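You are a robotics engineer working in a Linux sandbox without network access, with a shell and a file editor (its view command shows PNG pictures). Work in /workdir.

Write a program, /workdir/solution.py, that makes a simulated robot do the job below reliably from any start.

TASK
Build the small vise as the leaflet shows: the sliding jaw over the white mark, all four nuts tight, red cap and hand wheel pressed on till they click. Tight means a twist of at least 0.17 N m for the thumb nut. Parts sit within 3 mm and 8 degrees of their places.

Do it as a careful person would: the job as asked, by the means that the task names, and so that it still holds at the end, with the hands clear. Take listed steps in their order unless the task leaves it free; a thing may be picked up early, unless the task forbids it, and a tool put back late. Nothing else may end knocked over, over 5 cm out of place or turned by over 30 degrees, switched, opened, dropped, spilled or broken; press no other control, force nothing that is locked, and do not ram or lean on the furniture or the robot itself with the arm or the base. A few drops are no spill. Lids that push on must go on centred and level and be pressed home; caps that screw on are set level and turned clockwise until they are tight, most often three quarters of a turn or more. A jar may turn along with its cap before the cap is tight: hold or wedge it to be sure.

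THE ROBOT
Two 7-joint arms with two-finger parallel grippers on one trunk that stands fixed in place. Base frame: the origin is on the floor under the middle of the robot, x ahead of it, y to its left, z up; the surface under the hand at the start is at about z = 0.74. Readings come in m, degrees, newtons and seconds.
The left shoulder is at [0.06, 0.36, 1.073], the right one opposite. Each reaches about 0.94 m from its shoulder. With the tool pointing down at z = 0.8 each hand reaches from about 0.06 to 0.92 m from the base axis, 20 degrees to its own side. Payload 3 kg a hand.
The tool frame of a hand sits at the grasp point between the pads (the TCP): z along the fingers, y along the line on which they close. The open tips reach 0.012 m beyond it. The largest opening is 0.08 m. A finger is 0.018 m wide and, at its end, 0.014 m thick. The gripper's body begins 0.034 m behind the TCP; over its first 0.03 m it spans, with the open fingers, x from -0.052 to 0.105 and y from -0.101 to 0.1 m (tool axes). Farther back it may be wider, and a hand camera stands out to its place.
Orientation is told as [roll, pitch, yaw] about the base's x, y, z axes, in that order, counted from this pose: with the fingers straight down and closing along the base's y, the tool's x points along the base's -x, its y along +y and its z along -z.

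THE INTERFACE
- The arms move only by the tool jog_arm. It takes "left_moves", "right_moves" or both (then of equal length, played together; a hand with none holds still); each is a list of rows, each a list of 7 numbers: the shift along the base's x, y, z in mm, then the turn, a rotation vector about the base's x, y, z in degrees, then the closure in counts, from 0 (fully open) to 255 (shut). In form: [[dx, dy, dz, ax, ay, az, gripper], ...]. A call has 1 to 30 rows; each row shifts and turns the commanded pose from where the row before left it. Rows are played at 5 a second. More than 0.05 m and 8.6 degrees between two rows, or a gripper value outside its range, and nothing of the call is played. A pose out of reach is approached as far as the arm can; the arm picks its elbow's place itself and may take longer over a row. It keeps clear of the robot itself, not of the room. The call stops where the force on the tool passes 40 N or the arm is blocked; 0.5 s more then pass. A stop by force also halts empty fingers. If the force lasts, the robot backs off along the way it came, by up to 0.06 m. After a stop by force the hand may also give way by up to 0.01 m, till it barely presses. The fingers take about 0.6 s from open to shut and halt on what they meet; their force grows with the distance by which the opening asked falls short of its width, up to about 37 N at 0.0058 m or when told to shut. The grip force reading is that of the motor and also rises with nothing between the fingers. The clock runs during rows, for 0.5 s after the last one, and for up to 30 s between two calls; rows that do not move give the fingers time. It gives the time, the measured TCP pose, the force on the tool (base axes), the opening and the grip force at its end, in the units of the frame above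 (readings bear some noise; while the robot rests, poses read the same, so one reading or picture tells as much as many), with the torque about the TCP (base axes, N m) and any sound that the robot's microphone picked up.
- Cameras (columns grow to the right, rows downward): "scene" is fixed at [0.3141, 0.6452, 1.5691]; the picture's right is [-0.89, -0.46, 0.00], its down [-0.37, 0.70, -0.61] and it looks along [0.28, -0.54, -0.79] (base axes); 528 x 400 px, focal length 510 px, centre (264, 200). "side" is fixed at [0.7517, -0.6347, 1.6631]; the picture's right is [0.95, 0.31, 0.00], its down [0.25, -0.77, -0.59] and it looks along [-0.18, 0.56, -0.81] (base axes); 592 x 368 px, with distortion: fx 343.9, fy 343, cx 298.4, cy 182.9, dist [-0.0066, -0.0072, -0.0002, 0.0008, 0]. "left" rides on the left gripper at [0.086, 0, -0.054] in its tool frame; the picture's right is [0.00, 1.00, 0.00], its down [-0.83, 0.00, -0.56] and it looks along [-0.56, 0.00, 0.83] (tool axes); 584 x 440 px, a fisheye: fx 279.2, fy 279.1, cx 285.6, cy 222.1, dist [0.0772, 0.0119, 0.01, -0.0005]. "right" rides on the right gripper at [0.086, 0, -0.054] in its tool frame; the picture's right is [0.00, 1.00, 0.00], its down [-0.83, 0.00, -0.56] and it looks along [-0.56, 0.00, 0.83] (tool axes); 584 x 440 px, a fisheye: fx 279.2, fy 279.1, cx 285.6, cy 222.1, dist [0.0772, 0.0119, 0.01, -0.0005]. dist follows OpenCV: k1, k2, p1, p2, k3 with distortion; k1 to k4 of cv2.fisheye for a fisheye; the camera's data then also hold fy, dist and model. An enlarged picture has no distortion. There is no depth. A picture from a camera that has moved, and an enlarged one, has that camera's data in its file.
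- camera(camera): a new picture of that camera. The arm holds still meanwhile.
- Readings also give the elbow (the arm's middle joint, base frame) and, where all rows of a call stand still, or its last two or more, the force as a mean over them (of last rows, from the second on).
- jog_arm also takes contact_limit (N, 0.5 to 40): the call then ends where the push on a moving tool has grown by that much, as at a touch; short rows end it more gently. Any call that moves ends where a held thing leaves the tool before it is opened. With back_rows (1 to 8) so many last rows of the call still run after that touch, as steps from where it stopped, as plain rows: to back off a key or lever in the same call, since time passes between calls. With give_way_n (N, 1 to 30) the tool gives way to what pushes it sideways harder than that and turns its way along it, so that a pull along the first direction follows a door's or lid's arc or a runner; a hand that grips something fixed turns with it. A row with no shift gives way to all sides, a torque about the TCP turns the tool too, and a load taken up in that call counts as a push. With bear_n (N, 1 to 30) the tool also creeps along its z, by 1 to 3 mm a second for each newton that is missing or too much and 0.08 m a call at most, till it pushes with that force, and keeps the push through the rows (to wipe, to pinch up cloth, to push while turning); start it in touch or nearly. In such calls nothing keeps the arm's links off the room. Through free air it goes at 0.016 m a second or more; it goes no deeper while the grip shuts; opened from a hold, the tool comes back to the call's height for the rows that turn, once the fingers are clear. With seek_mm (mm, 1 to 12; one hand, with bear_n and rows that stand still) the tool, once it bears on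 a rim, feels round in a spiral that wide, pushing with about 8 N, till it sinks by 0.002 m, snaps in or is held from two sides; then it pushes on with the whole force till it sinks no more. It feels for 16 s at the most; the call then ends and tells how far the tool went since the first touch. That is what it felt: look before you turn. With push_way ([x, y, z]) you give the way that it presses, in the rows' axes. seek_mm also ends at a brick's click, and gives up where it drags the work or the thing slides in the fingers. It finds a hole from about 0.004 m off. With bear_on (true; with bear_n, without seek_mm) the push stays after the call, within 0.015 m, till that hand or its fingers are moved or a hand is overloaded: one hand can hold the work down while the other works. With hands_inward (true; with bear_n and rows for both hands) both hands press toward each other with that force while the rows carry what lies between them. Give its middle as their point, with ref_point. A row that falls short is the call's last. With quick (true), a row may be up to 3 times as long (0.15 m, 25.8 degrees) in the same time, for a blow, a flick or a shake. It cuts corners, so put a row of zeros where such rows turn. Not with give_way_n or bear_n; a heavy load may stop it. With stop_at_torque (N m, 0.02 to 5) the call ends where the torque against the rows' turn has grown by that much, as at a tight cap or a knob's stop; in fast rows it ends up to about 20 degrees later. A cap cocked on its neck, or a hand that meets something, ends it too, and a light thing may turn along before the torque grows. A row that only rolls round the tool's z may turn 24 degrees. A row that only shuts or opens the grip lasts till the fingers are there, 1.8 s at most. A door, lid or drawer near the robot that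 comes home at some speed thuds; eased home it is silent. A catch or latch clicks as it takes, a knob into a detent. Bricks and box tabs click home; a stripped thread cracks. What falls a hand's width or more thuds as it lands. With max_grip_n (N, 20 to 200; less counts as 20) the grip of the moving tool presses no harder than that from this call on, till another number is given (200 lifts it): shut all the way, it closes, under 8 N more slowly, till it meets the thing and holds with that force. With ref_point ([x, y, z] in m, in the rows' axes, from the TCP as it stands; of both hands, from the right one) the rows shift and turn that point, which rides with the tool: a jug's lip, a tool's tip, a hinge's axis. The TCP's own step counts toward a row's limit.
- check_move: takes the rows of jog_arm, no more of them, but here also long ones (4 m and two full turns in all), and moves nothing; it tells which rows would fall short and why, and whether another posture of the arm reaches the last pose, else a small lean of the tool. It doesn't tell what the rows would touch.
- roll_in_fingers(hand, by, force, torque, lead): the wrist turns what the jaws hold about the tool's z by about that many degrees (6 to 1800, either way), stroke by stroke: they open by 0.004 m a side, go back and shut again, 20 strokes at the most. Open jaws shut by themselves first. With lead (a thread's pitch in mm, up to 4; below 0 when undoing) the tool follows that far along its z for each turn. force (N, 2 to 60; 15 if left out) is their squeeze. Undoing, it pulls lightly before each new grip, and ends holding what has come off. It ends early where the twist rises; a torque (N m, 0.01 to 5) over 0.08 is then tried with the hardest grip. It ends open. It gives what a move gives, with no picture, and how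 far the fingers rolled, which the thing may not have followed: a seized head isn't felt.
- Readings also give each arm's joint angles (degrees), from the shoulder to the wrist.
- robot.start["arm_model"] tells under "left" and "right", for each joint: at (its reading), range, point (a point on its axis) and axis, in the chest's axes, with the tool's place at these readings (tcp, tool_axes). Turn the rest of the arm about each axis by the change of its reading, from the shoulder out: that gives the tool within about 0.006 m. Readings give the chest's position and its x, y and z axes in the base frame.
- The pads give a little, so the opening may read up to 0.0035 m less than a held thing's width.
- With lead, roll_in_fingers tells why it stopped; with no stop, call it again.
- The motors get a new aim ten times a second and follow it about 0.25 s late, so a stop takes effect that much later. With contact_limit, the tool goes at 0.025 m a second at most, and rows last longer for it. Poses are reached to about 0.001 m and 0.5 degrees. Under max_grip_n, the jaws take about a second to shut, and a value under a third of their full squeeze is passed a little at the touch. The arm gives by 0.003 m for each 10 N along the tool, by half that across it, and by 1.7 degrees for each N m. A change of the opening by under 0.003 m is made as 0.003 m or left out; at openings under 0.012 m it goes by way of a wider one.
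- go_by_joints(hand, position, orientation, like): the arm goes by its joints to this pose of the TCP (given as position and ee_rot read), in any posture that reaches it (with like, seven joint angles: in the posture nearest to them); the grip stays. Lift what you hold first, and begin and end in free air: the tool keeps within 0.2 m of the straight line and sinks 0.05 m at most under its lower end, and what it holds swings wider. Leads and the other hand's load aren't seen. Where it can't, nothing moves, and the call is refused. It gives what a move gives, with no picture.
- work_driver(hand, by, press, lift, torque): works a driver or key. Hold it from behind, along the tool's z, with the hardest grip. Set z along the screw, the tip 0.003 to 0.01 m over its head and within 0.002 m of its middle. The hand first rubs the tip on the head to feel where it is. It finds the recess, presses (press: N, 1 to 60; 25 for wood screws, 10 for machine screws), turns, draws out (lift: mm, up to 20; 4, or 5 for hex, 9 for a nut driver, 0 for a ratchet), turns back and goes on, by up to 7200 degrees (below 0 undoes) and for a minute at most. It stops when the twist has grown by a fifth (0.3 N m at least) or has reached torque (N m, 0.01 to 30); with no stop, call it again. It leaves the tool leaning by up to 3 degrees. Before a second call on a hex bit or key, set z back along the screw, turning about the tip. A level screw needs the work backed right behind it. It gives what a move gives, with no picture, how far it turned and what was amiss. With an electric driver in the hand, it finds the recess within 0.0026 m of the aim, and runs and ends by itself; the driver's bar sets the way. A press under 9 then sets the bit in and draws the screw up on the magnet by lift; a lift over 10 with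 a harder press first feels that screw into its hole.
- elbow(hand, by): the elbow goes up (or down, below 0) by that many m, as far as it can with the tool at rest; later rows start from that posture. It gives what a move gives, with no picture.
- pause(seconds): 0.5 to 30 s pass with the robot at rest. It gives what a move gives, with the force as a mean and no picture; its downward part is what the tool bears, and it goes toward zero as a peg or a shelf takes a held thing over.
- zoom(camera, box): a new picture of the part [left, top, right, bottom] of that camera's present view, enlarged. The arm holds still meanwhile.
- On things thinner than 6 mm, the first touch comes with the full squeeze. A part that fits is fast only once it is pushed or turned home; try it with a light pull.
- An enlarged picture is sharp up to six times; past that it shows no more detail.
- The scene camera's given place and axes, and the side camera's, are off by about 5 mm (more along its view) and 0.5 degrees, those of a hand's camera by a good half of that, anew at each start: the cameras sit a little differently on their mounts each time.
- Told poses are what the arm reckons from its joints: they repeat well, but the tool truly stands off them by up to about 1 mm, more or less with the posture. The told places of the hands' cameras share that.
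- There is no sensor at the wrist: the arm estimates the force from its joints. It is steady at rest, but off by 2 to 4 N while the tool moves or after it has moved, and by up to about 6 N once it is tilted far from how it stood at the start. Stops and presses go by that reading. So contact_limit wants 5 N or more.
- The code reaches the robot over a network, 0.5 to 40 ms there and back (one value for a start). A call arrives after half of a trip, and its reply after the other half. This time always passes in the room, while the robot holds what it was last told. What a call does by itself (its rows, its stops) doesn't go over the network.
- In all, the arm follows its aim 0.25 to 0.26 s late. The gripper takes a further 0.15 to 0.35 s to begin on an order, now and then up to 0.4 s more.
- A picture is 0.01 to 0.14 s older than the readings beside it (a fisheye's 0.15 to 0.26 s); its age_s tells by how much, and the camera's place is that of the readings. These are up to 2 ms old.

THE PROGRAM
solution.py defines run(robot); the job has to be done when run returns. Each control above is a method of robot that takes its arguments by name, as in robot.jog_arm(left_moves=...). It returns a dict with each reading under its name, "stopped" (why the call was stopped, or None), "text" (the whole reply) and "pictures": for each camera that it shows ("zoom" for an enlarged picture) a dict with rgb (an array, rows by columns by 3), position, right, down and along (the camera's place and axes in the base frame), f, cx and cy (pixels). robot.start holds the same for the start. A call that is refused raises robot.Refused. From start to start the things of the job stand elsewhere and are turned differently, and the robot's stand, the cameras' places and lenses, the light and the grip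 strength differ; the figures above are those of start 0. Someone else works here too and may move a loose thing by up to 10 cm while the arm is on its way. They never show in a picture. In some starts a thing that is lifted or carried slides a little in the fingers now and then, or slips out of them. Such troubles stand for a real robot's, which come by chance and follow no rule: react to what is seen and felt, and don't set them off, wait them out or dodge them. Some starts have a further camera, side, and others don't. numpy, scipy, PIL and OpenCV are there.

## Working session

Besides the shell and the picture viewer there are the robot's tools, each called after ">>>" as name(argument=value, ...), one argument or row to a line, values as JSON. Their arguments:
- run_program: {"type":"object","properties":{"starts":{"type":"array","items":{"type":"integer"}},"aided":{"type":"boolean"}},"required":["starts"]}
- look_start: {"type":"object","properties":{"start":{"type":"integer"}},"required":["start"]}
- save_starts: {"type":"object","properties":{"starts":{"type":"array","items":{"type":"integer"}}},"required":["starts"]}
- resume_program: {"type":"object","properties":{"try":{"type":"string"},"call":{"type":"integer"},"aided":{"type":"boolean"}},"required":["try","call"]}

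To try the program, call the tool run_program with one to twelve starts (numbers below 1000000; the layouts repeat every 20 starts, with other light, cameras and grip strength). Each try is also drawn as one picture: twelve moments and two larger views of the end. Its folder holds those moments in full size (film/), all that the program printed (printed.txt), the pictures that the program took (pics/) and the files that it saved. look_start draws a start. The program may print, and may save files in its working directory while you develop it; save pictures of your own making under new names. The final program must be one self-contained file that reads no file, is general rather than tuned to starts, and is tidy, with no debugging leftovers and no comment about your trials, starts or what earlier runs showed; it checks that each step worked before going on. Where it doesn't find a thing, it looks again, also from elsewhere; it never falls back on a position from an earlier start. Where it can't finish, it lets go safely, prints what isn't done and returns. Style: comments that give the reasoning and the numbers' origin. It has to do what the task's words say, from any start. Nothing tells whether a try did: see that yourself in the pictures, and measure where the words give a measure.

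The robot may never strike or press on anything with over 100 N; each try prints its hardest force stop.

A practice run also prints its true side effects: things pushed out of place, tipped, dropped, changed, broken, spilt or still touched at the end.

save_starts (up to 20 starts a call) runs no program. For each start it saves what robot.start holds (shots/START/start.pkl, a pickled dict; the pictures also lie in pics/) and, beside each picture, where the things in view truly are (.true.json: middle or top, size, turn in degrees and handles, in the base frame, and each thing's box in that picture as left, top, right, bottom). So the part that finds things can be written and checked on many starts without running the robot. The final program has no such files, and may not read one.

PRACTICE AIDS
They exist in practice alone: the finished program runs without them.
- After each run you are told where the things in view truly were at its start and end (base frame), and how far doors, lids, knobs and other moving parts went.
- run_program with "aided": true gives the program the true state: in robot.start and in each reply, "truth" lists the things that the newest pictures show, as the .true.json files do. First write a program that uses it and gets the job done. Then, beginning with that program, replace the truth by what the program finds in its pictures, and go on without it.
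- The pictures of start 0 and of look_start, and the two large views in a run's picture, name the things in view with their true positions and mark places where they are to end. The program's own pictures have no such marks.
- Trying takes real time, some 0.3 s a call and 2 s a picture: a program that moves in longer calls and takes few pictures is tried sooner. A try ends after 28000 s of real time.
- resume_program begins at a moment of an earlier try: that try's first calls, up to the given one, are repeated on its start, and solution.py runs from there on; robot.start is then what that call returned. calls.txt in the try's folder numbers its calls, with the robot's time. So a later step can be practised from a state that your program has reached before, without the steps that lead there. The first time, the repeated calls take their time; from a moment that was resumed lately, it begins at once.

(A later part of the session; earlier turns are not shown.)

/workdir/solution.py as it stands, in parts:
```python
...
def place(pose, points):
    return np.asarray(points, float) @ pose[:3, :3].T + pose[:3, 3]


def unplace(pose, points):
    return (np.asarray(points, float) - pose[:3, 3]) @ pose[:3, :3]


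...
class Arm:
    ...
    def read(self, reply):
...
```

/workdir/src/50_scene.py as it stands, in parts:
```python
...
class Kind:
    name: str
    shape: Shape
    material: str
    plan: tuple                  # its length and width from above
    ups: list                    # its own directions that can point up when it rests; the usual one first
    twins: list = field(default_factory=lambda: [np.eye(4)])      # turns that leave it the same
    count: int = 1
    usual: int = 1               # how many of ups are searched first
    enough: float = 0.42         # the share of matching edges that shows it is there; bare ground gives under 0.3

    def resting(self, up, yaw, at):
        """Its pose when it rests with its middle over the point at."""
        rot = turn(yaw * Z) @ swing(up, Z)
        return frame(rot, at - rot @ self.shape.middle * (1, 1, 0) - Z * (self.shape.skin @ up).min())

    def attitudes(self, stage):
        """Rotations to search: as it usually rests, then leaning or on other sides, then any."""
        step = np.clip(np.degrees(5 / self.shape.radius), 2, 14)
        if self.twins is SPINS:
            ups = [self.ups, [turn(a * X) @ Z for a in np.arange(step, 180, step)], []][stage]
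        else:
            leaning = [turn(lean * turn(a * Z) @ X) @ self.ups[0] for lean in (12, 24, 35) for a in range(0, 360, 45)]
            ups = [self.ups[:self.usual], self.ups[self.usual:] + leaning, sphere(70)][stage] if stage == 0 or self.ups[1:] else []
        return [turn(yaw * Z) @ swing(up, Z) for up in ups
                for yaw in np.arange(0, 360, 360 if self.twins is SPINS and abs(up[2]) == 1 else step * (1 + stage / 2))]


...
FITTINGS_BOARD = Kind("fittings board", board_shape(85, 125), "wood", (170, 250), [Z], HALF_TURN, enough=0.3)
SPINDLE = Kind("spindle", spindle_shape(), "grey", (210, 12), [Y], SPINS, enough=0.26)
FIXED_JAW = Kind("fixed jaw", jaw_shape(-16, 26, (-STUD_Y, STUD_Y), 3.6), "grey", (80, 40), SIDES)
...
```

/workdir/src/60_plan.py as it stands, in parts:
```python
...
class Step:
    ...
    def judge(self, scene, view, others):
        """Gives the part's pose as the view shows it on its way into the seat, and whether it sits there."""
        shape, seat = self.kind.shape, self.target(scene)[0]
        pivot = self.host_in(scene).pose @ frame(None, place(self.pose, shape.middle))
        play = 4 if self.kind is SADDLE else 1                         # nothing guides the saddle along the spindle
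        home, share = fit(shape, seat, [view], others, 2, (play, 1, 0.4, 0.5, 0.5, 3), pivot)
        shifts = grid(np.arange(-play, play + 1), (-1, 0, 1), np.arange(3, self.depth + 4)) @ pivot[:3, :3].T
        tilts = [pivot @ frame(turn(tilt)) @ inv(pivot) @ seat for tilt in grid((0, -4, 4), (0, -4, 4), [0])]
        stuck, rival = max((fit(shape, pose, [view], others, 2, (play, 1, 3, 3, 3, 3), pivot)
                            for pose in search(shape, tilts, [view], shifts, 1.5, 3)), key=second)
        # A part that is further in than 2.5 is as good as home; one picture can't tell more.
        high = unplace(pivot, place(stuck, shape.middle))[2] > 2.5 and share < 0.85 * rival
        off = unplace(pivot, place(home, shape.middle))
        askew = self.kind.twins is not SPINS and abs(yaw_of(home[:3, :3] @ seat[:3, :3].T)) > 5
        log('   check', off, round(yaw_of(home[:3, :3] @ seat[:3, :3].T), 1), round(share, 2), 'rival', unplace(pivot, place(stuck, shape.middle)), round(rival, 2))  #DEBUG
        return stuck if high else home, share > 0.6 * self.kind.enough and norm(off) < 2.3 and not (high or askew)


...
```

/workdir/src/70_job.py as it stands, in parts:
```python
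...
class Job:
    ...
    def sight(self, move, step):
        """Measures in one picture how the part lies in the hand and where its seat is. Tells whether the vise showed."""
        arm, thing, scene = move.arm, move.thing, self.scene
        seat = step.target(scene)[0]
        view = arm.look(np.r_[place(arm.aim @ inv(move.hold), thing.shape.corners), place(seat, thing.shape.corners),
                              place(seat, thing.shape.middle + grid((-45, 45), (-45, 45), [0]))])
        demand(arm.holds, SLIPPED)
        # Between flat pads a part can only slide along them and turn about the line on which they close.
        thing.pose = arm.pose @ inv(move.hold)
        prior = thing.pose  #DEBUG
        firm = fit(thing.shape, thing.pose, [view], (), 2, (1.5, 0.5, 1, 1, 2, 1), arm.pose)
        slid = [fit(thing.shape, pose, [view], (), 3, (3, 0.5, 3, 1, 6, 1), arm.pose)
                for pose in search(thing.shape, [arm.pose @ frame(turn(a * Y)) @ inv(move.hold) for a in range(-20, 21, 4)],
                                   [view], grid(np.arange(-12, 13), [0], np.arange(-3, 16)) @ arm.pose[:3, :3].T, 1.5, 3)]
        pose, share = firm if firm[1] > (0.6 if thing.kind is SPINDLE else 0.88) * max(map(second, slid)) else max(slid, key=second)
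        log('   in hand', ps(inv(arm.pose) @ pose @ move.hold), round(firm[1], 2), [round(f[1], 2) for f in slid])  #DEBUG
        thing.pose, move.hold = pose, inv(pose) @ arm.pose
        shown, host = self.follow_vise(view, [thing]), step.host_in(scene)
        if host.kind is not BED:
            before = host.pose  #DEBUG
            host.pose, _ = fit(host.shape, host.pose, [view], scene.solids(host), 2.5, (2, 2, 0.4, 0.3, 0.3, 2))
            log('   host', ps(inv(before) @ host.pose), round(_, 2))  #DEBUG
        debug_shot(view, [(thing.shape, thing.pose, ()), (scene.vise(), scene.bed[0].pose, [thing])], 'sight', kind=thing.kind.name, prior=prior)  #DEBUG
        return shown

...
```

```bash
cd /workdir; python - <<'E'
p='/workdir/src/60_plan.py'; s=open(p).read()
s=s.replace("""        # A part that is further in than 2.5 is as good as home; one picture can't tell more.
        high = unplace(pivot, place(stuck, shape.middle))[2] > 2.5 and share < 0.85 * rival
""","""        # One picture tells a height only to some 3 mm; a part that catches on its way stays far higher.
        high = unplace(pivot, place(stuck, shape.middle))[2] > 3.5 and share < self.kind.doubt * rival
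""")
open(p,'w').write(s)
p='/workdir/src/50_scene.py'; s=open(p).read()
s=s.replace("""under 0.3

""","""under 0.3
    doubt: float = 0.85          # an expected pose is given up if it matches less well than so much of another

""")
s=s.replace("SPINS, enough=0.26)","SPINS, enough=0.26, doubt=0.6)")
open(p,'w').write(s)
p='/workdir/src/70_job.py'; s=open(p).read()
s=s.replace("(0.6 if thing.kind is SPINDLE else 0.88)","thing.kind.doubt")
open(p,'w').write(s)
E
python build.py
python -m pyflakes solution.py 2>/dev/null | head; grep -n "def debug_inspect" -A3 dev/debug.py | head -5
```

```text
38:def debug_inspect(job,arm,view,thing,pose,share):
39-    log('   inspect',thing.kind.name,'moved',place(pose,thing.shape.middle)-thing.middle,'axis',round(angle(pose[:3,2],thing.pose[:3,2]),1),'up',round(angle(pose[:3,2],Z),1),'share',round(share,2))
40-    debug_shot(view,[(thing.shape,pose,job.scene.solids(thing))],'inspect',kind=thing.kind.name,prior=thing.pose)
41-_KINDS=lambda:{k.name:k for k in PARTS+[BED,JAW_BOARD,FITTINGS_BOARD]}
```

>>> run_program(
  starts=[1,2,3,4,6,7,8,9,10,12,13,14],
)

```text
start 1: the program ran to its end; ended at 1702 s after 626 calls; force stops 0; side effects: none; picture: runs/024_start1/film.png
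truly, at the start (base frame, m): blue vise bed middle [0.561, 0.015, 0.779], turned -139.0 degrees; vise spindle middle [0.62, 0.311, 0.77], turned 179.0 degrees; bronze saddle middle [0.525, 0.317, 0.789], turned 180.0 degrees; fixed jaw middle [0.46, 0.425, 0.771], turned -176.0 degrees; sliding jaw middle [0.45, 0.307, 0.771], turned -91.0 degrees; spindle keep middle [0.449, 0.229, 0.763], turned -91.0 degrees; copper jaw face middle [0.546, 0.371, 0.768], turned 103.0 degrees; copper jaw face middle [0.688, 0.303, 0.752], turned 124.0 degrees; thumb nut middle [0.399, -0.144, 0.747], turned 54.0 degrees; thumb nut middle [0.606, -0.312, 0.763], turned -101.0 degrees; thumb nut middle [0.616, -0.132, 0.75], turned -152.0 degrees; thumb nut middle [0.567, -0.136, 0.75], turned -158.0 degrees; retaining cap middle [0.658, -0.176, 0.763], turned -132.0 degrees; hand wheel middle [0.618, -0.272, 0.774], turned -73.0 degrees; jaw board middle [0.52, 0.313, 0.754], turned -91.0 degrees; yellow polishing cloth middle [0.579, 0.537, 0.759], its own corners [[0.715, 0.52, 0.741], [0.591, 0.496, 0.741], [0.47, 0.611, 0.741], [0.553, 0.481, 0.742]], 21% lying open
truly, at the end (base frame, m): blue vise bed middle [0.561, 0.015, 0.779], turned -139.0 degrees; vise spindle middle [0.542, -0.002, 0.775], turned 131.0 degrees; bronze saddle middle [0.542, -0.001, 0.789], turned -139.0 degrees; fixed jaw middle [0.622, 0.066, 0.797], turned -139.0 degrees; sliding jaw middle [0.544, 0.001, 0.797], turned -139.0 degrees; spindle keep middle [0.498, -0.039, 0.789], turned -139.0 degrees; copper jaw face middle [0.562, 0.017, 0.8], turned 41.0 degrees; copper jaw face middle [0.607, 0.053, 0.8], turned -139.0 degrees; thumb nut middle [0.642, 0.05, 0.819], turned -45.0 degrees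; thumb nut middle [0.608, 0.089, 0.819], turned -137.0 degrees; thumb nut middle [0.481, -0.02, 0.803], turned -173.0 degrees; thumb nut middle [0.515, -0.059, 0.803], turned -158.0 degrees; retaining cap middle [0.542, -0.001, 0.819], turned -110.0 degrees; hand wheel middle [0.461, -0.071, 0.775], turned 130.0 degrees; blue work t-shirt middle [0.573, -0.502, 0.792], its own corners (two of the hem, then the upper outer ends) [[0.492, -0.486, 0.742], [0.515, -0.484, 0.741], [0.496, -0.54, 0.763], [0.489, -0.515, 0.741]], the middle of its top edge [0.6, -0.51, 0.841], 11% lying open; yellow polishing cloth middle [0.579, 0.537, 0.759], its own corners [[0.715, 0.52, 0.741], [0.591, 0.496, 0.741], [0.47, 0.611, 0.741], [0.553, 0.481, 0.742]], 21% lying open
nut: the fingers met something
The vise is built.

start 2: the program ran to its end; ended at 1628 s after 616 calls; force stops 0; side effects: none; picture: runs/024_start2/film.png
truly, at the start (base frame, m): blue vise bed middle [0.648, -0.028, 0.779], turned -10.0 degrees; vise spindle middle [0.707, 0.228, 0.77], turned 170.0 degrees; bronze saddle middle [0.619, 0.242, 0.789], turned -174.0 degrees; fixed jaw middle [0.503, 0.349, 0.771], turned 36.0 degrees; sliding jaw middle [0.538, 0.249, 0.771], turned -99.0 degrees; spindle keep middle [0.482, 0.189, 0.763], turned -90.0 degrees; copper jaw face middle [0.658, 0.335, 0.768], turned 59.0 degrees; copper jaw face middle [0.596, 0.36, 0.768], turned 126.0 degrees; thumb nut middle [0.656, -0.179, 0.752], turned -46.0 degrees; thumb nut middle [0.445, -0.214, 0.75], turned 58.0 degrees; thumb nut middle [0.567, -0.322, 0.763], turned 77.0 degrees; thumb nut middle [0.591, -0.278, 0.763], turned 81.0 degrees; retaining cap middle [0.716, -0.196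, 0.747], turned 178.0 degrees; hand wheel middle [0.668, -0.314, 0.774], turned -68.0 degrees; jaw board middle [0.608, 0.245, 0.754], turned -99.0 degrees; fittings board middle [0.585, -0.279, 0.748], turned -86.0 degrees
truly, at the end (base frame, m): blue vise bed middle [0.648, -0.029, 0.779], turned -10.0 degrees; vise spindle middle [0.672, -0.033, 0.775], turned -100.0 degrees; bronze saddle middle [0.67, -0.033, 0.789], turned 170.0 degrees; fixed jaw middle [0.57, -0.016, 0.797], turned -10.0 degrees; sliding jaw middle [0.667, -0.032, 0.797], turned -11.0 degrees; spindle keep middle [0.73, -0.043, 0.789], turned -10.0 degrees; copper jaw face middle [0.589, -0.019, 0.8], turned -10.0 degrees; copper jaw face middle [0.643, -0.028, 0.8], turned 170.0 degrees; thumb nut middle [0.734, -0.017, 0.803], turned -157.0 degrees; thumb nut middle [0.725, -0.068, 0.803], turned 177.0 degrees; thumb nut middle [0.561, -0.04, 0.819], turned 91.0 degrees; thumb nut middle [0.57, 0.012, 0.819], turned 91.0 degrees; retaining cap middle [0.67, -0.033, 0.819], turned -142.0 degrees; hand wheel middle [0.777, -0.051, 0.775], turned 80.0 degrees; blue work t-shirt middle [0.623, -0.553, 0.793], its own corners (two of the hem, then the upper outer ends) [[0.541, -0.536, 0.742], [0.565, -0.534, 0.741], [0.546, -0.59, 0.763], [0.538, -0.565, 0.741]], the middle of its top edge [0.651, -0.562, 0.841], 10% lying open; yellow polishing cloth middle [0.63, 0.487, 0.759], its own corners [[0.765, 0.47, 0.741], [0.641, 0.446, 0.741], [0.52, 0.561, 0.741], [0.603, 0.431, 0.742]], 21% lying open
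wheel: it sticks
The vise is built.

start 3: the program ran to its end; ended at 1593 s after 526 calls; force stops 0; side effects: none; picture: runs/024_start3/film.png
truly, at the start (base frame, m): blue vise bed middle [0.694, -0.097, 0.779], turned -137.0 degrees; vise spindle middle [0.73, 0.215, 0.77], turned 179.0 degrees; bronze saddle middle [0.676, 0.147, 0.789], turned 176.0 degrees; fixed jaw middle [0.52, 0.325, 0.771], turned -75.0 degrees; sliding jaw middle [0.526, 0.205, 0.771], turned 144.0 degrees; spindle keep middle [0.56, 0.13, 0.763], turned -90.0 degrees; copper jaw face middle [0.784, 0.205, 0.752], turned 111.0 degrees; copper jaw face middle [0.656, 0.286, 0.768], turned -154.0 degrees; thumb nut middle [0.756, -0.301, 0.763], turned -112.0 degrees; thumb nut middle [0.618, -0.378, 0.763], turned -66.0 degrees; thumb nut middle [0.527, -0.356, 0.763], turned -172.0 degrees; thumb nut middle [0.673, -0.237, 0.747], turned -108.0 degrees; retaining cap middle [0.686, -0.425, 0.763], turned 46.0 degrees; hand wheel middle [0.721, -0.389, 0.774], turned -88.0 degrees; fittings board middle [0.649, -0.334, 0.748], turned -100.0 degrees; jaw board middle [0.63, 0.215, 0.754], turned -90.0 degrees
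truly, at the end (base frame, m): blue vise bed middle [0.694, -0.097, 0.779], turned -137.0 degrees; vise spindle middle [0.676, -0.114, 0.775], turned -46.0 degrees; bronze saddle middle [0.675, -0.115, 0.789], turned -136.0 degrees; fixed jaw middle [0.752, -0.043, 0.797], turned -137.0 degrees; sliding jaw middle [0.677, -0.113, 0.797], turned -136.0 degrees; spindle keep middle [0.633, -0.153, 0.789], turned -137.0 degrees; copper jaw face middle [0.694, -0.097, 0.8], turned 44.0 degrees; copper jaw face middle [0.738, -0.056, 0.8], turned -137.0 degrees; thumb nut middle [0.737, -0.02, 0.819], turned -111.0 degrees; thumb nut middle [0.773, -0.058, 0.819], turned -64.0 degrees; thumb nut middle [0.616, -0.135, 0.803], turned -155.0 degrees; thumb nut middle [0.651, -0.173, 0.803], turned -168.0 degrees; retaining cap middle [0.675, -0.115, 0.819], turned 70.0 degrees; hand wheel middle [0.599, -0.187, 0.775], turned 128.0 degrees; blue work t-shirt middle [0.673, -0.603, 0.791], its own corners (two of the hem, then the upper outer ends) [[0.591, -0.586, 0.742], [0.615, -0.584, 0.741], [0.596, -0.641, 0.763], [0.588, -0.615, 0.741]], the middle of its top edge [0.7, -0.609, 0.84], 11% lying open; yellow polishing cloth middle [0.68, 0.437, 0.759], its own corners [[0.815, 0.42, 0.741], [0.691, 0.396, 0.741], [0.57, 0.511, 0.741], [0.653, 0.381, 0.742]], 21% lying open
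The vise is built.

start 4: the program ran to its end; ended at 1619 s after 625 calls; force stops 0; side effects: none; picture: runs/024_start4/film.png
truly, at the start (base frame, m): blue vise bed middle [0.472, -0.03, 0.779], turned -81.0 degrees; vise spindle middle [0.569, 0.275, 0.77], turned -176.0 degrees; bronze saddle middle [0.48, 0.298, 0.789], turned -90.0 degrees; fixed jaw middle [0.421, 0.361, 0.771], turned 81.0 degrees; sliding jaw middle [0.388, 0.265, 0.771], turned -175.0 degrees; spindle keep middle [0.405, 0.179, 0.763], turned -86.0 degrees; copper jaw face middle [0.509, 0.371, 0.768], turned 44.0 degrees; copper jaw face middle [0.489, 0.242, 0.768], turned 77.0 degrees; thumb nut middle [0.613, -0.208, 0.75], turned -28.0 degrees; thumb nut middle [0.335, -0.322, 0.752], turned -81.0 degrees; thumb nut middle [0.489, -0.236, 0.763], turned -162.0 degrees; thumb nut middle [0.412, -0.321, 0.763], turned 117.0 degrees; retaining cap middle [0.578, -0.258, 0.763], turned 180.0 degrees; hand wheel middle [0.555, -0.33, 0.774], turned -76.0 degrees; jaw board middle [0.469, 0.268, 0.754], turned -86.0 degrees; yellow polishing cloth middle [0.53, 0.487, 0.759], its own corners [[0.665, 0.47, 0.741], [0.541, 0.446, 0.741], [0.42, 0.561, 0.741], [0.503, 0.431, 0.742]], 21% lying open
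truly, at the end (base frame, m): blue vise bed middle [0.472, -0.031, 0.779], turned -82.0 degrees; vise spindle middle [0.476, -0.056, 0.775], turned 14.0 degrees; bronze saddle middle [0.475, -0.054, 0.789], turned -81.0 degrees; fixed jaw middle [0.46, 0.047, 0.797], turned -82.0 degrees; sliding jaw middle [0.474, -0.05, 0.797], turned -82.0 degrees; spindle keep middle [0.483, -0.113, 0.789], turned -82.0 degrees; copper jaw face middle [0.471, -0.027, 0.8], turned 98.0 degrees; copper jaw face middle [0.463, 0.027, 0.8], turned -82.0 degrees; thumb nut middle [0.458, -0.116, 0.803], turned 8.0 degrees; thumb nut middle [0.51, -0.109, 0.803], turned -74.0 degrees; thumb nut middle [0.434, 0.049, 0.819], turned -151.0 degrees; thumb nut middle [0.485, 0.056, 0.819], turned 140.0 degrees; retaining cap middle [0.475, -0.054, 0.819], turned -154.0 degrees; hand wheel middle [0.492, -0.161, 0.775], turned -175.0 degrees; blue work t-shirt middle [0.523, -0.553, 0.793], its own corners (two of the hem, then the upper outer ends) [[0.441, -0.536, 0.742], [0.465, -0.534, 0.741], [0.446, -0.59, 0.763], [0.438, -0.565, 0.741]], the middle of its top edge [0.551, -0.562, 0.841], 10% lying open; yellow polishing cloth middle [0.53, 0.487, 0.759], its own corners [[0.665, 0.47, 0.741], [0.541, 0.446, 0.741], [0.42, 0.561, 0.741], [0.503, 0.431, 0.742]], 21% lying open
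nut: the arm was stopped on its way
The vise is built.

start 6: the program ran to its end; ended at 1741 s after 636 calls; force stops 0; side effects: none; picture: runs/024_start6/film.png
truly, at the start (base frame, m): blue vise bed middle [0.547, -0.201, 0.779], turned -165.0 degrees; vise spindle middle [0.575, 0.116, 0.77], turned 177.0 degrees; bronze saddle middle [0.632, 0.126, 0.778], turned 75.0 degrees; fixed jaw middle [0.409, 0.205, 0.771], turned -93.0 degrees; sliding jaw middle [0.405, 0.118, 0.771], turned -93.0 degrees; spindle keep middle [0.342, 0.017, 0.761], turned -27.0 degrees; copper jaw face middle [0.513, 0.23, 0.768], turned -62.0 degrees; copper jaw face middle [0.501, 0.184, 0.768], turned -95.0 degrees; thumb nut middle [0.604, -0.335, 0.749], turned 57.0 degrees; thumb nut middle [0.487, -0.305, 0.747], turned 118.0 degrees; thumb nut middle [0.393, -0.465, 0.763], turned 0.0 degrees; thumb nut middle [0.351, -0.394, 0.747], turned -175.0 degrees; retaining cap middle [0.479, -0.404, 0.763], turned 115.0 degrees; hand wheel middle [0.568, -0.472, 0.774], turned -74.0 degrees; fittings board middle [0.49, -0.429, 0.748], turned -92.0 degrees; jaw board middle [0.475, 0.121, 0.754], turned -93.0 degrees
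truly, at the end (base frame, m): blue vise bed middle [0.547, -0.201, 0.779], turned -165.0 degrees; vise spindle middle [0.522, -0.207, 0.775], turned 105.0 degrees; bronze saddle middle [0.524, -0.207, 0.789], turned 16.0 degrees; fixed jaw middle [0.624, -0.181, 0.797], turned -165.0 degrees; sliding jaw middle [0.527, -0.207, 0.797], turned -164.0 degrees; spindle keep middle [0.467, -0.223, 0.789], turned 15.0 degrees; copper jaw face middle [0.549, -0.201, 0.8], turned 16.0 degrees; copper jaw face middle [0.605, -0.185, 0.8], turned -165.0 degrees; thumb nut middle [0.635, -0.204, 0.819], turned -13.0 degrees; thumb nut middle [0.473, -0.248, 0.803], turned -101.0 degrees; thumb nut middle [0.621, -0.154, 0.819], turned 26.0 degrees; thumb nut middle [0.46, -0.197, 0.803], turned -156.0 degrees; retaining cap middle [0.524, -0.207, 0.819], turned 153.0 degrees; hand wheel middle [0.419, -0.235, 0.775], turned 104.0 degrees; fittings board middle [0.489, -0.429, 0.748], turned -92.0 degrees; blue work t-shirt middle [0.523, -0.703, 0.793], its own corners (two of the hem, then the upper outer ends) [[0.442, -0.686, 0.742], [0.465, -0.684, 0.741], [0.446, -0.74, 0.763], [0.439, -0.715, 0.741]], the middle of its top edge [0.551, -0.712, 0.841], 10% lying open
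nut: it is no longer where it was seen
The vise is built.

start 7: the program ran to its end; ended at 2393 s after 1256 calls; force stops 0; side effects: none; picture: runs/024_start7/film.png
truly, at the start (base frame, m): blue vise bed middle [0.623, -0.134, 0.779], turned 74.0 degrees; vise spindle middle [0.681, 0.122, 0.77], turned -177.0 degrees; bronze saddle middle [0.631, 0.085, 0.789], turned 131.0 degrees; fixed jaw middle [0.439, 0.206, 0.768], turned -140.0 degrees; sliding jaw middle [0.512, 0.104, 0.771], turned -86.0 degrees; spindle keep middle [0.552, 0.024, 0.763], turned -86.0 degrees; copper jaw face middle [0.584, 0.22, 0.768], turned -144.0 degrees; copper jaw face middle [0.605, 0.127, 0.768], turned 94.0 degrees; thumb nut middle [0.701, -0.374, 0.763], turned -167.0 degrees; thumb nut middle [0.417, -0.454, 0.747], turned 37.0 degrees; thumb nut middle [0.546, -0.349, 0.763], turned 14.0 degrees; thumb nut middle [0.692, -0.531, 0.75], turned -164.0 degrees; retaining cap middle [0.516, -0.41, 0.763], turned 171.0 degrees; hand wheel middle [0.66, -0.471, 0.774], turned -76.0 degrees; jaw board middle [0.581, 0.116, 0.754], turned -86.0 degrees; yellow polishing cloth middle [0.63, 0.337, 0.759], its own corners [[0.765, 0.32, 0.741], [0.641, 0.296, 0.741], [0.52, 0.411, 0.741], [0.603, 0.281, 0.742]], 21% lying open
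truly, at the end (base frame, m): blue vise bed middle [0.622, -0.134, 0.779], turned 74.0 degrees; vise spindle middle [0.629, -0.109, 0.775], turned -16.0 degrees; bronze saddle middle [0.627, -0.114, 0.789], turned 74.0 degrees; fixed jaw middle [0.601, -0.21, 0.797], turned 73.0 degrees; sliding jaw middle [0.626, -0.117, 0.797], turned 74.0 degrees; spindle keep middle [0.645, -0.054, 0.789], turned -106.0 degrees; copper jaw face middle [0.62, -0.139, 0.8], turned -105.0 degrees; copper jaw face middle [0.606, -0.191, 0.8], turned 73.0 degrees; thumb nut middle [0.574, -0.207, 0.819], turned -160.0 degrees; thumb nut middle [0.62, -0.047, 0.803], turned -86.0 degrees; thumb nut middle [0.624, -0.222, 0.819], turned 3.0 degrees; thumb nut middle [0.67, -0.061, 0.803], turned -44.0 degrees; retaining cap middle [0.627, -0.114, 0.819], turned -159.0 degrees; hand wheel middle [0.669, -0.428, 0.769], turned -143.0 degrees; fittings board middle [0.58, -0.428, 0.748], turned -90.0 degrees; blue work t-shirt middle [0.623, -0.701, 0.785], its own corners (two of the hem, then the upper outer ends) [[0.541, -0.685, 0.742], [0.565, -0.685, 0.741], [0.544, -0.743, 0.764], [0.538, -0.715, 0.741]], the middle of its top edge [0.651, -0.7, 0.831], 11% lying open
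nut: it is no longer where it was seen
nut: it is no longer where it was seen
wheel: it does not go in
wheel: it does not go in
wheel: the vise is no longer where it was seen
wheel: the vise is no longer where it was seen
wheel: it does not go in
wheel: it does not go in
wheel: it is no longer where it was seen
wheel: it is no longer where it was seen
Not done: wheel

start 8: the program ran to its end; ended at 2432 s after 1198 calls; force stops 2, the hardest at 54 N; side effects: none; picture: runs/024_start8/film.png
truly, at the start (base frame, m): blue vise bed middle [0.537, -0.119, 0.779], turned 6.0 degrees; vise spindle middle [0.577, 0.106, 0.77], turned 177.0 degrees; bronze saddle middle [0.519, 0.03, 0.789], turned -22.0 degrees; fixed jaw middle [0.334, 0.22, 0.764], turned -26.0 degrees; sliding jaw middle [0.409, 0.088, 0.771], turned 98.0 degrees; spindle keep middle [0.635, 0.065, 0.747], turned -26.0 degrees; copper jaw face middle [0.482, 0.209, 0.768], turned 0.0 degrees; copper jaw face middle [0.33, 0.023, 0.746], turned 130.0 degrees; thumb nut middle [0.442, -0.48, 0.763], turned 145.0 degrees; thumb nut middle [0.357, -0.492, 0.747], turned 116.0 degrees; thumb nut middle [0.369, -0.39, 0.75], turned -158.0 degrees; thumb nut middle [0.479, -0.559, 0.747], turned -22.0 degrees; retaining cap middle [0.542, -0.405, 0.763], turned -141.0 degrees; hand wheel middle [0.577, -0.487, 0.774], turned -81.0 degrees; jaw board middle [0.477, 0.111, 0.754], turned -93.0 degrees; fittings board middle [0.502, -0.437, 0.748], turned -97.0 degrees
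truly, at the end (base frame, m): blue vise bed middle [0.537, -0.119, 0.779], turned 6.0 degrees; vise spindle middle [0.562, -0.117, 0.775], turned 96.0 degrees; bronze saddle middle [0.559, -0.117, 0.789], turned 6.0 degrees; fixed jaw middle [0.459, -0.128, 0.797], turned 6.0 degrees; sliding jaw middle [0.557, -0.117, 0.797], turned 6.0 degrees; spindle keep middle [0.62, -0.111, 0.789], turned 6.0 degrees; copper jaw face middle [0.478, -0.125, 0.8], turned 6.0 degrees; copper jaw face middle [0.534, -0.119, 0.8], turned -174.0 degrees; thumb nut middle [0.456, -0.154, 0.819], turned 177.0 degrees; thumb nut middle [0.451, -0.103, 0.819], turned 145.0 degrees; thumb nut middle [0.617, -0.085, 0.803], turned 85.0 degrees; thumb nut middle [0.622, -0.136, 0.803], turned -136.0 degrees; retaining cap middle [0.559, -0.117, 0.819], turned -109.0 degrees; hand wheel middle [0.573, -0.488, 0.774], turned -8.0 degrees; fittings board middle [0.499, -0.437, 0.748], turned -97.0 degrees; blue work t-shirt middle [0.523, -0.703, 0.793], its own corners (two of the hem, then the upper outer ends) [[0.442, -0.686, 0.742], [0.465, -0.684, 0.741], [0.446, -0.74, 0.763], [0.439, -0.715, 0.741]], the middle of its top edge [0.551, -0.712, 0.841], 10% lying open
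face: it does not come up
wheel: the vise is no longer where it was seen
wheel: the vise is no longer where it was seen
wheel: the vise is no longer where it was seen
wheel: the vise is no longer where it was seen
wheel: the vise is no longer where it was seen
wheel: the vise is no longer where it was seen
wheel: the vise is no longer where it was seen
wheel: the vise is no longer where it was seen
Not done: wheel

start 9: the program ran to its end; ended at 2092 s after 952 calls; force stops 0; side effects: none; picture: runs/024_start9/film.png
truly, at the start (base frame, m): blue vise bed middle [0.58, -0.145, 0.779], turned -139.0 degrees; vise spindle middle [0.628, 0.162, 0.77], turned -179.0 degrees; bronze saddle middle [0.562, 0.121, 0.789], turned -130.0 degrees; fixed jaw middle [0.387, 0.265, 0.768], turned 45.0 degrees; sliding jaw middle [0.42, 0.153, 0.771], turned -115.0 degrees; spindle keep middle [0.412, 0.062, 0.763], turned -74.0 degrees; copper jaw face middle [0.551, 0.231, 0.768], turned -88.0 degrees; copper jaw face middle [0.678, 0.157, 0.746], turned 2.0 degrees; thumb nut middle [0.653, -0.315, 0.763], turned 85.0 degrees; thumb nut middle [0.543, -0.477, 0.75], turned 166.0 degrees; thumb nut middle [0.535, -0.43, 0.763], turned -20.0 degrees; thumb nut middle [0.61, -0.509, 0.747], turned -97.0 degrees; retaining cap middle [0.569, -0.315, 0.763], turned 40.0 degrees; hand wheel middle [0.612, -0.428, 0.774], turned -81.0 degrees; fittings board middle [0.537, -0.378, 0.748], turned -97.0 degrees; jaw board middle [0.528, 0.159, 0.754], turned -88.0 degrees
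truly, at the end (base frame, m): blue vise bed middle [0.579, -0.146, 0.779], turned -139.0 degrees; vise spindle middle [0.56, -0.162, 0.775], turned 130.0 degrees; bronze saddle middle [0.561, -0.162, 0.789], turned -139.0 degrees; fixed jaw middle [0.639, -0.094, 0.797], turned -139.0 degrees; sliding jaw middle [0.563, -0.159, 0.797], turned -139.0 degrees; spindle keep middle [0.516, -0.2, 0.789], turned -140.0 degrees; copper jaw face middle [0.624, -0.107, 0.8], turned -139.0 degrees; copper jaw face middle [0.581, -0.144, 0.8], turned 41.0 degrees; thumb nut middle [0.626, -0.071, 0.819], turned 89.0 degrees; thumb nut middle [0.5, -0.18, 0.803], turned -92.0 degrees; thumb nut middle [0.66, -0.111, 0.819], turned -22.0 degrees; thumb nut middle [0.533, -0.22, 0.803], turned 130.0 degrees; retaining cap middle [0.561, -0.162, 0.819], turned 35.0 degrees; hand wheel middle [0.48, -0.232, 0.775], turned 130.0 degrees; blue work t-shirt middle [0.573, -0.653, 0.792], its own corners (two of the hem, then the upper outer ends) [[0.492, -0.636, 0.742], [0.515, -0.634, 0.741], [0.496, -0.69, 0.763], [0.489, -0.665, 0.741]], the middle of its top edge [0.601, -0.662, 0.841], 11% lying open; fittings board middle [0.537, -0.378, 0.748], turned -97.0 degrees
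nut: it has slipped from the fingers
nut: it is no longer where it was seen
face: it has slipped from the fingers
face: it has slipped from the fingers
face: the arm was stopped on its way
The vise is built.

start 10: the program ran to its end; ended at 2928 s after 1434 calls; force stops 0; side effects: none; picture: runs/024_start10/film.png
truly, at the start (base frame, m): blue vise bed middle [0.535, 0.03, 0.779], turned -14.0 degrees; vise spindle middle [0.58, 0.315, 0.77], turned 180.0 degrees; bronze saddle middle [0.633, 0.394, 0.773], turned -84.0 degrees; fixed jaw middle [0.393, 0.422, 0.771], turned 6.0 degrees; sliding jaw middle [0.426, 0.3, 0.771], turned 120.0 degrees; spindle keep middle [0.335, 0.219, 0.747], turned 8.0 degrees; copper jaw face middle [0.514, 0.34, 0.768], turned -103.0 degrees; copper jaw face middle [0.523, 0.288, 0.768], turned 65.0 degrees; thumb nut middle [0.573, -0.274, 0.763], turned 174.0 degrees; thumb nut middle [0.648, -0.274, 0.747], turned 156.0 degrees; thumb nut middle [0.506, -0.224, 0.763], turned 178.0 degrees; thumb nut middle [0.605, -0.186, 0.749], turned 104.0 degrees; retaining cap middle [0.395, -0.232, 0.763], turned -159.0 degrees; hand wheel middle [0.568, -0.321, 0.774], turned -80.0 degrees; jaw board middle [0.48, 0.315, 0.754], turned -90.0 degrees; yellow polishing cloth middle [0.53, 0.537, 0.759], its own corners [[0.665, 0.52, 0.741], [0.541, 0.496, 0.741], [0.42, 0.611, 0.741], [0.503, 0.481, 0.742]], 21% lying open
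truly, at the end (base frame, m): blue vise bed middle [0.521, 0.029, 0.779], turned -12.0 degrees; vise spindle middle [0.545, 0.023, 0.775], turned -102.0 degrees; bronze saddle middle [0.542, 0.024, 0.789], turned 168.0 degrees; fixed jaw middle [0.443, 0.044, 0.797], turned -12.0 degrees; sliding jaw middle [0.54, 0.024, 0.797], turned -12.0 degrees; spindle keep middle [0.602, 0.011, 0.789], turned -11.0 degrees; copper jaw face middle [0.517, 0.029, 0.8], turned 168.0 degrees; copper jaw face middle [0.463, 0.04, 0.8], turned -12.0 degrees; thumb nut middle [0.444, 0.071, 0.819], turned -171.0 degrees; thumb nut middle [0.607, 0.037, 0.803], turned 32.0 degrees; thumb nut middle [0.433, 0.02, 0.819], turned -164.0 degrees; thumb nut middle [0.597, -0.014, 0.803], turned 53.0 degrees; retaining cap middle [0.542, 0.024, 0.819], turned -141.0 degrees; hand wheel middle [0.649, 0.002, 0.775], turned -102.0 degrees; blue work t-shirt middle [0.523, -0.502, 0.791], its own corners (two of the hem, then the upper outer ends) [[0.441, -0.486, 0.742], [0.465, -0.484, 0.741], [0.446, -0.541, 0.763], [0.438, -0.515, 0.741]], the middle of its top edge [0.55, -0.509, 0.841], 11% lying open; yellow polishing cloth middle [0.53, 0.537, 0.759], its own corners [[0.665, 0.52, 0.741], [0.541, 0.496, 0.741], [0.42, 0.611, 0.741], [0.503, 0.481, 0.742]], 21% lying open
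nut: it is no longer where it was seen
wheel: it does not come to sit in its place
wheel: something lies where it was to be put down
wheel: it does not come to sit in its place
wheel: something lies where it was to be put down
wheel: it has slipped from the fingers
The vise is built.

start 12: the program ran to its end; ended at 1227 s after 689 calls; force stops 0; side effects: none; picture: runs/024_start12/film.png
truly, at the start (base frame, m): blue vise bed middle [0.51, -0.081, 0.779], turned -143.0 degrees; vise spindle middle [0.618, 0.213, 0.77], turned 178.0 degrees; bronze saddle middle [0.571, 0.148, 0.789], turned 29.0 degrees; fixed jaw middle [0.411, 0.313, 0.771], turned -38.0 degrees; sliding jaw middle [0.677, 0.234, 0.755], turned 167.0 degrees; spindle keep middle [0.446, 0.132, 0.763], turned -91.0 degrees; copper jaw face middle [0.52, 0.294, 0.768], turned 179.0 degrees; copper jaw face middle [0.419, 0.233, 0.768], turned -125.0 degrees; thumb nut middle [0.55, -0.274, 0.763], turned -116.0 degrees; thumb nut middle [0.502, -0.377, 0.763], turned -58.0 degrees; thumb nut middle [0.67, -0.296, 0.75], turned 66.0 degrees; thumb nut middle [0.4, -0.364, 0.75], turned 108.0 degrees; retaining cap middle [0.419, -0.427, 0.747], turned -115.0 degrees; hand wheel middle [0.615, -0.37, 0.774], turned -72.0 degrees; fittings board middle [0.535, -0.329, 0.748], turned -90.0 degrees; vise leaflet middle [0.902, -0.013, 0.873], turned -96.0 degrees
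truly, at the end (base frame, m): blue vise bed middle [0.51, -0.081, 0.779], turned -142.0 degrees; vise spindle middle [0.49, -0.096, 0.775], turned 127.0 degrees; bronze saddle middle [0.571, 0.148, 0.789], turned 29.0 degrees; fixed jaw middle [0.573, -0.033, 0.797], turned -143.0 degrees; sliding jaw middle [0.677, 0.234, 0.755], turned 167.0 degrees; spindle keep middle [0.444, -0.131, 0.789], turned -142.0 degrees; copper jaw face middle [0.52, 0.294, 0.768], turned 179.0 degrees; copper jaw face middle [0.419, 0.233, 0.768], turned -125.0 degrees; thumb nut middle [0.592, -0.05, 0.819], turned -112.0 degrees; thumb nut middle [0.56, -0.009, 0.819], turned -32.0 degrees; thumb nut middle [0.67, -0.296, 0.75], turned 66.0 degrees; thumb nut middle [0.4, -0.364, 0.75], turned 108.0 degrees; retaining cap middle [0.419, -0.427, 0.747], turned -115.0 degrees; hand wheel middle [0.615, -0.37, 0.774], turned -53.0 degrees; blue work t-shirt middle [0.573, -0.603, 0.793], its own corners (two of the hem, then the upper outer ends) [[0.492, -0.586, 0.742], [0.515, -0.584, 0.741], [0.496, -0.64, 0.763], [0.489, -0.615, 0.741]], the middle of its top edge [0.601, -0.612, 0.841], 10% lying open; yellow polishing cloth middle [0.58, 0.437, 0.759], its own corners [[0.715, 0.42, 0.741], [0.591, 0.396, 0.741], [0.47, 0.511, 0.741], [0.553, 0.381, 0.742]], 21% lying open
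nut: the arm was stopped on its way
nut: it is no longer where it was seen
nut: the arm was stopped on its way
nut: the arm was stopped on its way
nut: the arm was stopped on its way
nut: the arm was stopped on its way
nut: the arm was stopped on its way
nut: the arm was stopped on its way
Not done: nut, nut, saddle, sliding jaw, cap, face, face, wheel

start 13: the program ran to its end; ended at 1585 s after 716 calls; force stops 0; side effects: none; picture: runs/024_start13/film.png
truly, at the start (base frame, m): blue vise bed middle [0.645, -0.02, 0.779], turned -162.0 degrees; vise spindle middle [0.658, 0.256, 0.77], turned -175.0 degrees; bronze saddle middle [0.614, 0.227, 0.789], turned -66.0 degrees; fixed jaw middle [0.466, 0.313, 0.771], turned 51.0 degrees; sliding jaw middle [0.49, 0.232, 0.771], turned -84.0 degrees; spindle keep middle [0.539, 0.152, 0.763], turned 112.0 degrees; copper jaw face middle [0.686, 0.352, 0.752], turned 3.0 degrees; copper jaw face middle [0.572, 0.357, 0.768], turned 75.0 degrees; thumb nut middle [0.532, -0.304, 0.763], turned 44.0 degrees; thumb nut middle [0.493, -0.194, 0.75], turned -46.0 degrees; thumb nut middle [0.438, -0.337, 0.75], turned 70.0 degrees; thumb nut middle [0.681, -0.281, 0.763], turned 47.0 degrees; retaining cap middle [0.539, -0.214, 0.763], turned 132.0 degrees; hand wheel middle [0.653, -0.341, 0.774], turned -77.0 degrees; fittings board middle [0.576, -0.295, 0.748], turned -94.0 degrees; jaw board middle [0.559, 0.246, 0.754], turned -84.0 degrees
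truly, at the end (base frame, m): blue vise bed middle [0.645, -0.02, 0.779], turned -162.0 degrees; vise spindle middle [0.621, -0.028, 0.775], turned 108.0 degrees; bronze saddle middle [0.614, 0.227, 0.789], turned -66.0 degrees; fixed jaw middle [0.72, 0.005, 0.797], turned -163.0 degrees; sliding jaw middle [0.49, 0.232, 0.771], turned -84.0 degrees; spindle keep middle [0.565, -0.044, 0.789], turned 17.0 degrees; copper jaw face middle [0.686, 0.352, 0.752], turned 3.0 degrees; copper jaw face middle [0.572, 0.357, 0.768], turned 75.0 degrees; thumb nut middle [0.733, -0.019, 0.819], turned 53.0 degrees; thumb nut middle [0.493, -0.194, 0.75], turned -46.0 degrees; thumb nut middle [0.558, -0.02, 0.803], turned 175.0 degrees; thumb nut middle [0.717, 0.03, 0.819], turned 55.0 degrees; retaining cap middle [0.539, -0.214, 0.763], turned 132.0 degrees; hand wheel middle [0.653, -0.341, 0.774], turned -66.0 degrees; jaw board middle [0.559, 0.246, 0.754], turned -84.0 degrees; fittings board middle [0.576, -0.295, 0.748], turned -94.0 degrees
nut: it does not get tight
nut: the arm was stopped on its way
nut: the arm was stopped on its way
nut: the arm was stopped on its way
nut: the arm was stopped on its way
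nut: the arm was stopped on its way
nut: it is no longer where it was seen
nut: it is no longer where it was seen
Not done: nut, nut, saddle, sliding jaw, cap, face, face, wheel

start 14: the program ran to its end; ended at 1888 s after 853 calls; force stops 0; side effects: none; picture: runs/024_start14/film.png
truly, at the start (base frame, m): blue vise bed middle [0.716, -0.013, 0.779], turned 9.0 degrees; vise spindle middle [0.769, 0.262, 0.77], turned 177.0 degrees; bronze saddle middle [0.648, 0.193, 0.789], turned 138.0 degrees; fixed jaw middle [0.555, 0.37, 0.771], turned -77.0 degrees; sliding jaw middle [0.594, 0.271, 0.771], turned 81.0 degrees; spindle keep middle [0.568, 0.181, 0.763], turned 91.0 degrees; copper jaw face middle [0.688, 0.379, 0.768], turned -57.0 degrees; copper jaw face middle [0.827, 0.22, 0.752], turned -167.0 degrees; thumb nut middle [0.588, -0.312, 0.763], turned 10.0 degrees; thumb nut middle [0.572, -0.369, 0.763], turned -113.0 degrees; thumb nut middle [0.684, -0.304, 0.763], turned -136.0 degrees; thumb nut middle [0.677, -0.37, 0.763], turned -65.0 degrees; retaining cap middle [0.616, -0.259, 0.763], turned -151.0 degrees; hand wheel middle [0.755, -0.316, 0.774], turned -64.0 degrees; fittings board middle [0.668, -0.296, 0.748], turned -76.0 degrees; jaw board middle [0.669, 0.266, 0.754], turned -92.0 degrees
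truly, at the end (base frame, m): blue vise bed middle [0.673, -0.042, 0.779], turned 5.0 degrees; vise spindle middle [0.699, -0.039, 0.775], turned -85.0 degrees; bronze saddle middle [0.696, -0.04, 0.789], turned -174.0 degrees; fixed jaw middle [0.595, -0.05, 0.797], turned 5.0 degrees; sliding jaw middle [0.693, -0.04, 0.797], turned 6.0 degrees; spindle keep middle [0.756, -0.034, 0.789], turned -175.0 degrees; copper jaw face middle [0.615, -0.048, 0.8], turned 5.0 degrees; copper jaw face middle [0.67, -0.043, 0.8], turned -174.0 degrees; thumb nut middle [0.592, -0.076, 0.819], turned 18.0 degrees; thumb nut middle [0.758, -0.06, 0.803], turned -103.0 degrees; thumb nut middle [0.587, -0.024, 0.819], turned -135.0 degrees; thumb nut middle [0.753, -0.008, 0.803], turned -57.0 degrees; retaining cap middle [0.696, -0.04, 0.819], turned -127.0 degrees; hand wheel middle [0.804, -0.029, 0.775], turned 96.0 degrees; blue work t-shirt middle [0.723, -0.553, 0.793], its own corners (two of the hem, then the upper outer ends) [[0.642, -0.535, 0.742], [0.665, -0.534, 0.741], [0.646, -0.59, 0.763], [0.639, -0.565, 0.741]], the middle of its top edge [0.751, -0.562, 0.841], 10% lying open
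spindle: no hand can take it
spindle: something lies where it was to be put down
face: it has slipped from the fingers
The vise is built.
```

```bash
cd /workdir
for s in 4 12 13 9; do echo "== $s"; grep -v "the force on the tool changed\|^     pic\|settled" runs/024_start$s/log.txt | grep -B3 "^TROUBLE.*arm was" | cut -c1-300 | head -16; done
```

```text
== 4
   inspect nut moved [-0.39 -0.05 -0.78] axis 3.0 up 89.8 share 0.68
 move left nut REGRASP cost 15.0 w 24 hold [ 0.   -7.79 14.5 ] pick [ 327.41 -323.    759.64] 30 put [346.55 -65.97 755.79] 50
   # 302 jog_arm left hand out of reach, approached as far as the arm can: row 6 (row 6: the arm would meet the other arm; short by 0.004 m and 3.0 degrees) [78.2, 49.7, -3.1, 82.6, -33.1, 50.1, 106.8] [-21.9, -28.5, -1.9, 142.8, -0.8, 65.8, -23.4]
TROUBLE nut the arm was stopped on its way call 302
== 12
   inspect nut moved [ 1.51 -0.05 -1.17] axis 3.9 up 43.9 share 0.68
 move left nut final cost 12.5 w 24 hold [ 0.  0. 19.] pick [ 391.91 -364.15  758.18] 47 put [ 427.21 -112.07  821.89] 0
   # 240 jog_arm left hand out of reach, approached as far as the arm can: row 8 (row 8: the arm would meet the other arm; short by 0.009 m and 7.0 degrees) [63.8, 55.3, 17.1, 72.8, -64.8, 60.5, -68.7] [-31.0, -28.6, 6.2, 142.9, 3.3, 65.7, -26.7]
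TROUBLE nut the arm was stopped on its way call 240
--
   inspect nut moved [ 0.9  -0.23 -0.87] axis 2.3 up 43.8 share 0.66
 move left nut final cost 12.5 w 24 hold [ 0.  0. 19.] pick [ 391.44 -364.95  758.34] 47 put [ 427.09 -110.15  821.07] 0
   # 366 jog_arm left hand out of reach, approached as far as the arm can: row 3 (row 3: the arm would meet the other arm; short by 0.005 m and 1.0 degrees) [24.6, 42.7, 53.5, 108.5, -85.3, 68.2, -26.2] [-65.2, -35.8, 36.0, 142.0, 21.7, 69.5, -42.5]
TROUBLE nut the arm was stopped on its way call 366
--
   inspect nut moved [ 1.6  -0.02 -1.04] axis 2.4 up 44.0 share 0.68
 move left nut final cost 12.2 w 24 hold [ 0.  0. 19.] pick [ 391.78 -364.49  758.2 ] 47 put [ 426.73 -110.59  820.86] 0
   # 430 jog_arm left hand out of reach, approached as far as the arm can: row 6 (row 6: the arm would meet the other arm; short by 0.009 m and 7.0 degrees) [45.3, 58.0, 38.5, 75.4, -65.4, 62.7, -75.4] [-74.9, -40.2, 43.4, 141.2, 27.9, 72.6, -48.4]
TROUBLE nut the arm was stopped on its way call 430
--
   inspect nut moved [ 1.54 -0.51 -1.14] axis 1.1 up 43.9 share 0.68
== 13
SURVEY bed[646 -20 780]/0/0.66 fittings board[ 577 -297  749]/0/0.88 jaw board[558 245 749]/0/0.39 cap[ 541 -215  764]/1/0.79 nut[ 494 -195  751]/48/0.60 wheel[ 653 -343  775]/90/0.54 nut[558 -20 804]/0/0.38 sliding jaw[741 -72 845]/35/0.46
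   # 365 jog_arm left hand out of reach, approached as far as the arm can: row 1 (row 1: joint 7 at its end (1 is at the shoulder); short by 0.03 m and 0.0 degrees) [-24.3, 79.1, 77.0, 104.4, -83.1, 74.8, -209.9] [-30.5, -28.7, 5.8, 142.9, 3.1, 65.7, -26.6]
   # 366 jog_arm left hand out of reach, approached as far as the arm can: row 1 (row 1: joint 7 at its end (1 is at the shoulder); short by 0.025 m and 0.0 degrees) [-24.3, 79.1, 77.0, 104.4, -83.1, 74.8, -209.9] [-30.5, -28.7, 5.8, 142.9, 3.1, 65.7, -26.6]
TROUBLE nut the arm was stopped on its way call 366
--
SURVEY bed[646 -20 780]/0/0.66 fittings board[ 577 -297  749]/0/0.87 jaw board[557 244 748]/0/0.42 cap[ 541 -215  764]/1/0.78 nut[558 -21 804]/0/0.58 nut[ 494 -195  751]/47/0.52 wheel[ 653 -344  776]/90/0.60
   # 422 jog_arm left hand out of reach, approached as far as the arm can: row 1 (row 1: joint 7 at its end (1 is at the shoulder); short by 0.03 m and 0.0 degrees) [-24.3, 79.1, 76.9, 104.4, -83.0, 74.8, -209.9] [-34.9, -28.9, 9.8, 142.9, 5.1, 65.5, -28.7]
   # 423 jog_arm right hand out of reach, approached as far as the arm can: row 21 (row 21: the arm would meet the other arm; short by 0.014 m and 1.0 degrees) [-24.6, 79.2, 76.8, 104.5, -83.1, 74.3, -210.2] [-12.6, 11.2, 39.5, 130.9, -10.4, 40.7, 10.0]
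TROUBLE nut the arm was stopped on its way call 423
--
SURVEY bed[646 -20 780]/0/0.66 fittings board[ 577 -297  748]/0/0.85 jaw board[557 244 749]/0/0.36 cap[ 540 -215  764]/1/0.82 nut[558 -20 804]/0/0.62 nut[ 494 -195  750]/48/0.60 wheel[ 654 -343  775]/90/0.51
   # 480 jog_arm left hand out of reach, approached as far as the arm can: row 1 (row 1: joint 7 at its end (1 is at the shoulder); short by 0.03 m and 0.0 degrees) [-24.3, 79.1, 76.9, 104.4, -83.0, 74.7, -209.9] [-45.1, -30.1, 18.8, 142.5, 10.4, 66.7, -32.7]
   # 481 jog_arm right hand out of reach, approached as far as the arm can: row 21 (row 21: the arm would meet the other arm; short by 0.003 m and 0.0 degrees) [-24.3, 79.0, 76.9, 104.4, -83.0, 74.7, -209.9] [-19.3, 13.1, 49.1, 135.1, -16.7, 37.2, -11.4]
TROUBLE nut the arm was stopped on its way call 481
--
SURVEY bed[646 -20 780]/0/0.66 fittings board[ 576 -297  749]/0/0.88 jaw board[558 244 750]/0/0.38 cap[ 541 -215  764]/1/0.80 nut[ 494 -196  751]/48/0.59 wheel[ 653 -344  775]/90/0.56 nut[558 -20 804]/0/0.38 saddle[824 -88 777]/134/0.43 sliding jaw[688  90 745]/58/0.43
== 9
 move left face REGRASP cost 9.3 w 46 hold [18.79  0.   16.5 ] pick [475.68 111.65 774.67] 30 put [481.94 120.   773.79] 50
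  gripped n 742 pos [475.5 111.6 773.9] off [-0.18 -0.05 -0.77] [0.12 0.36 0.23] F [-0.2  0.6  3.7] T [ 0.11 -0.11 -0.02] gap 55.0
   # 744 jog_arm stopped in row 28 (left hand): the held thing left the tool; the commanded pose is now the measured one  
TROUBLE face the arm was stopped on its way call 744
```

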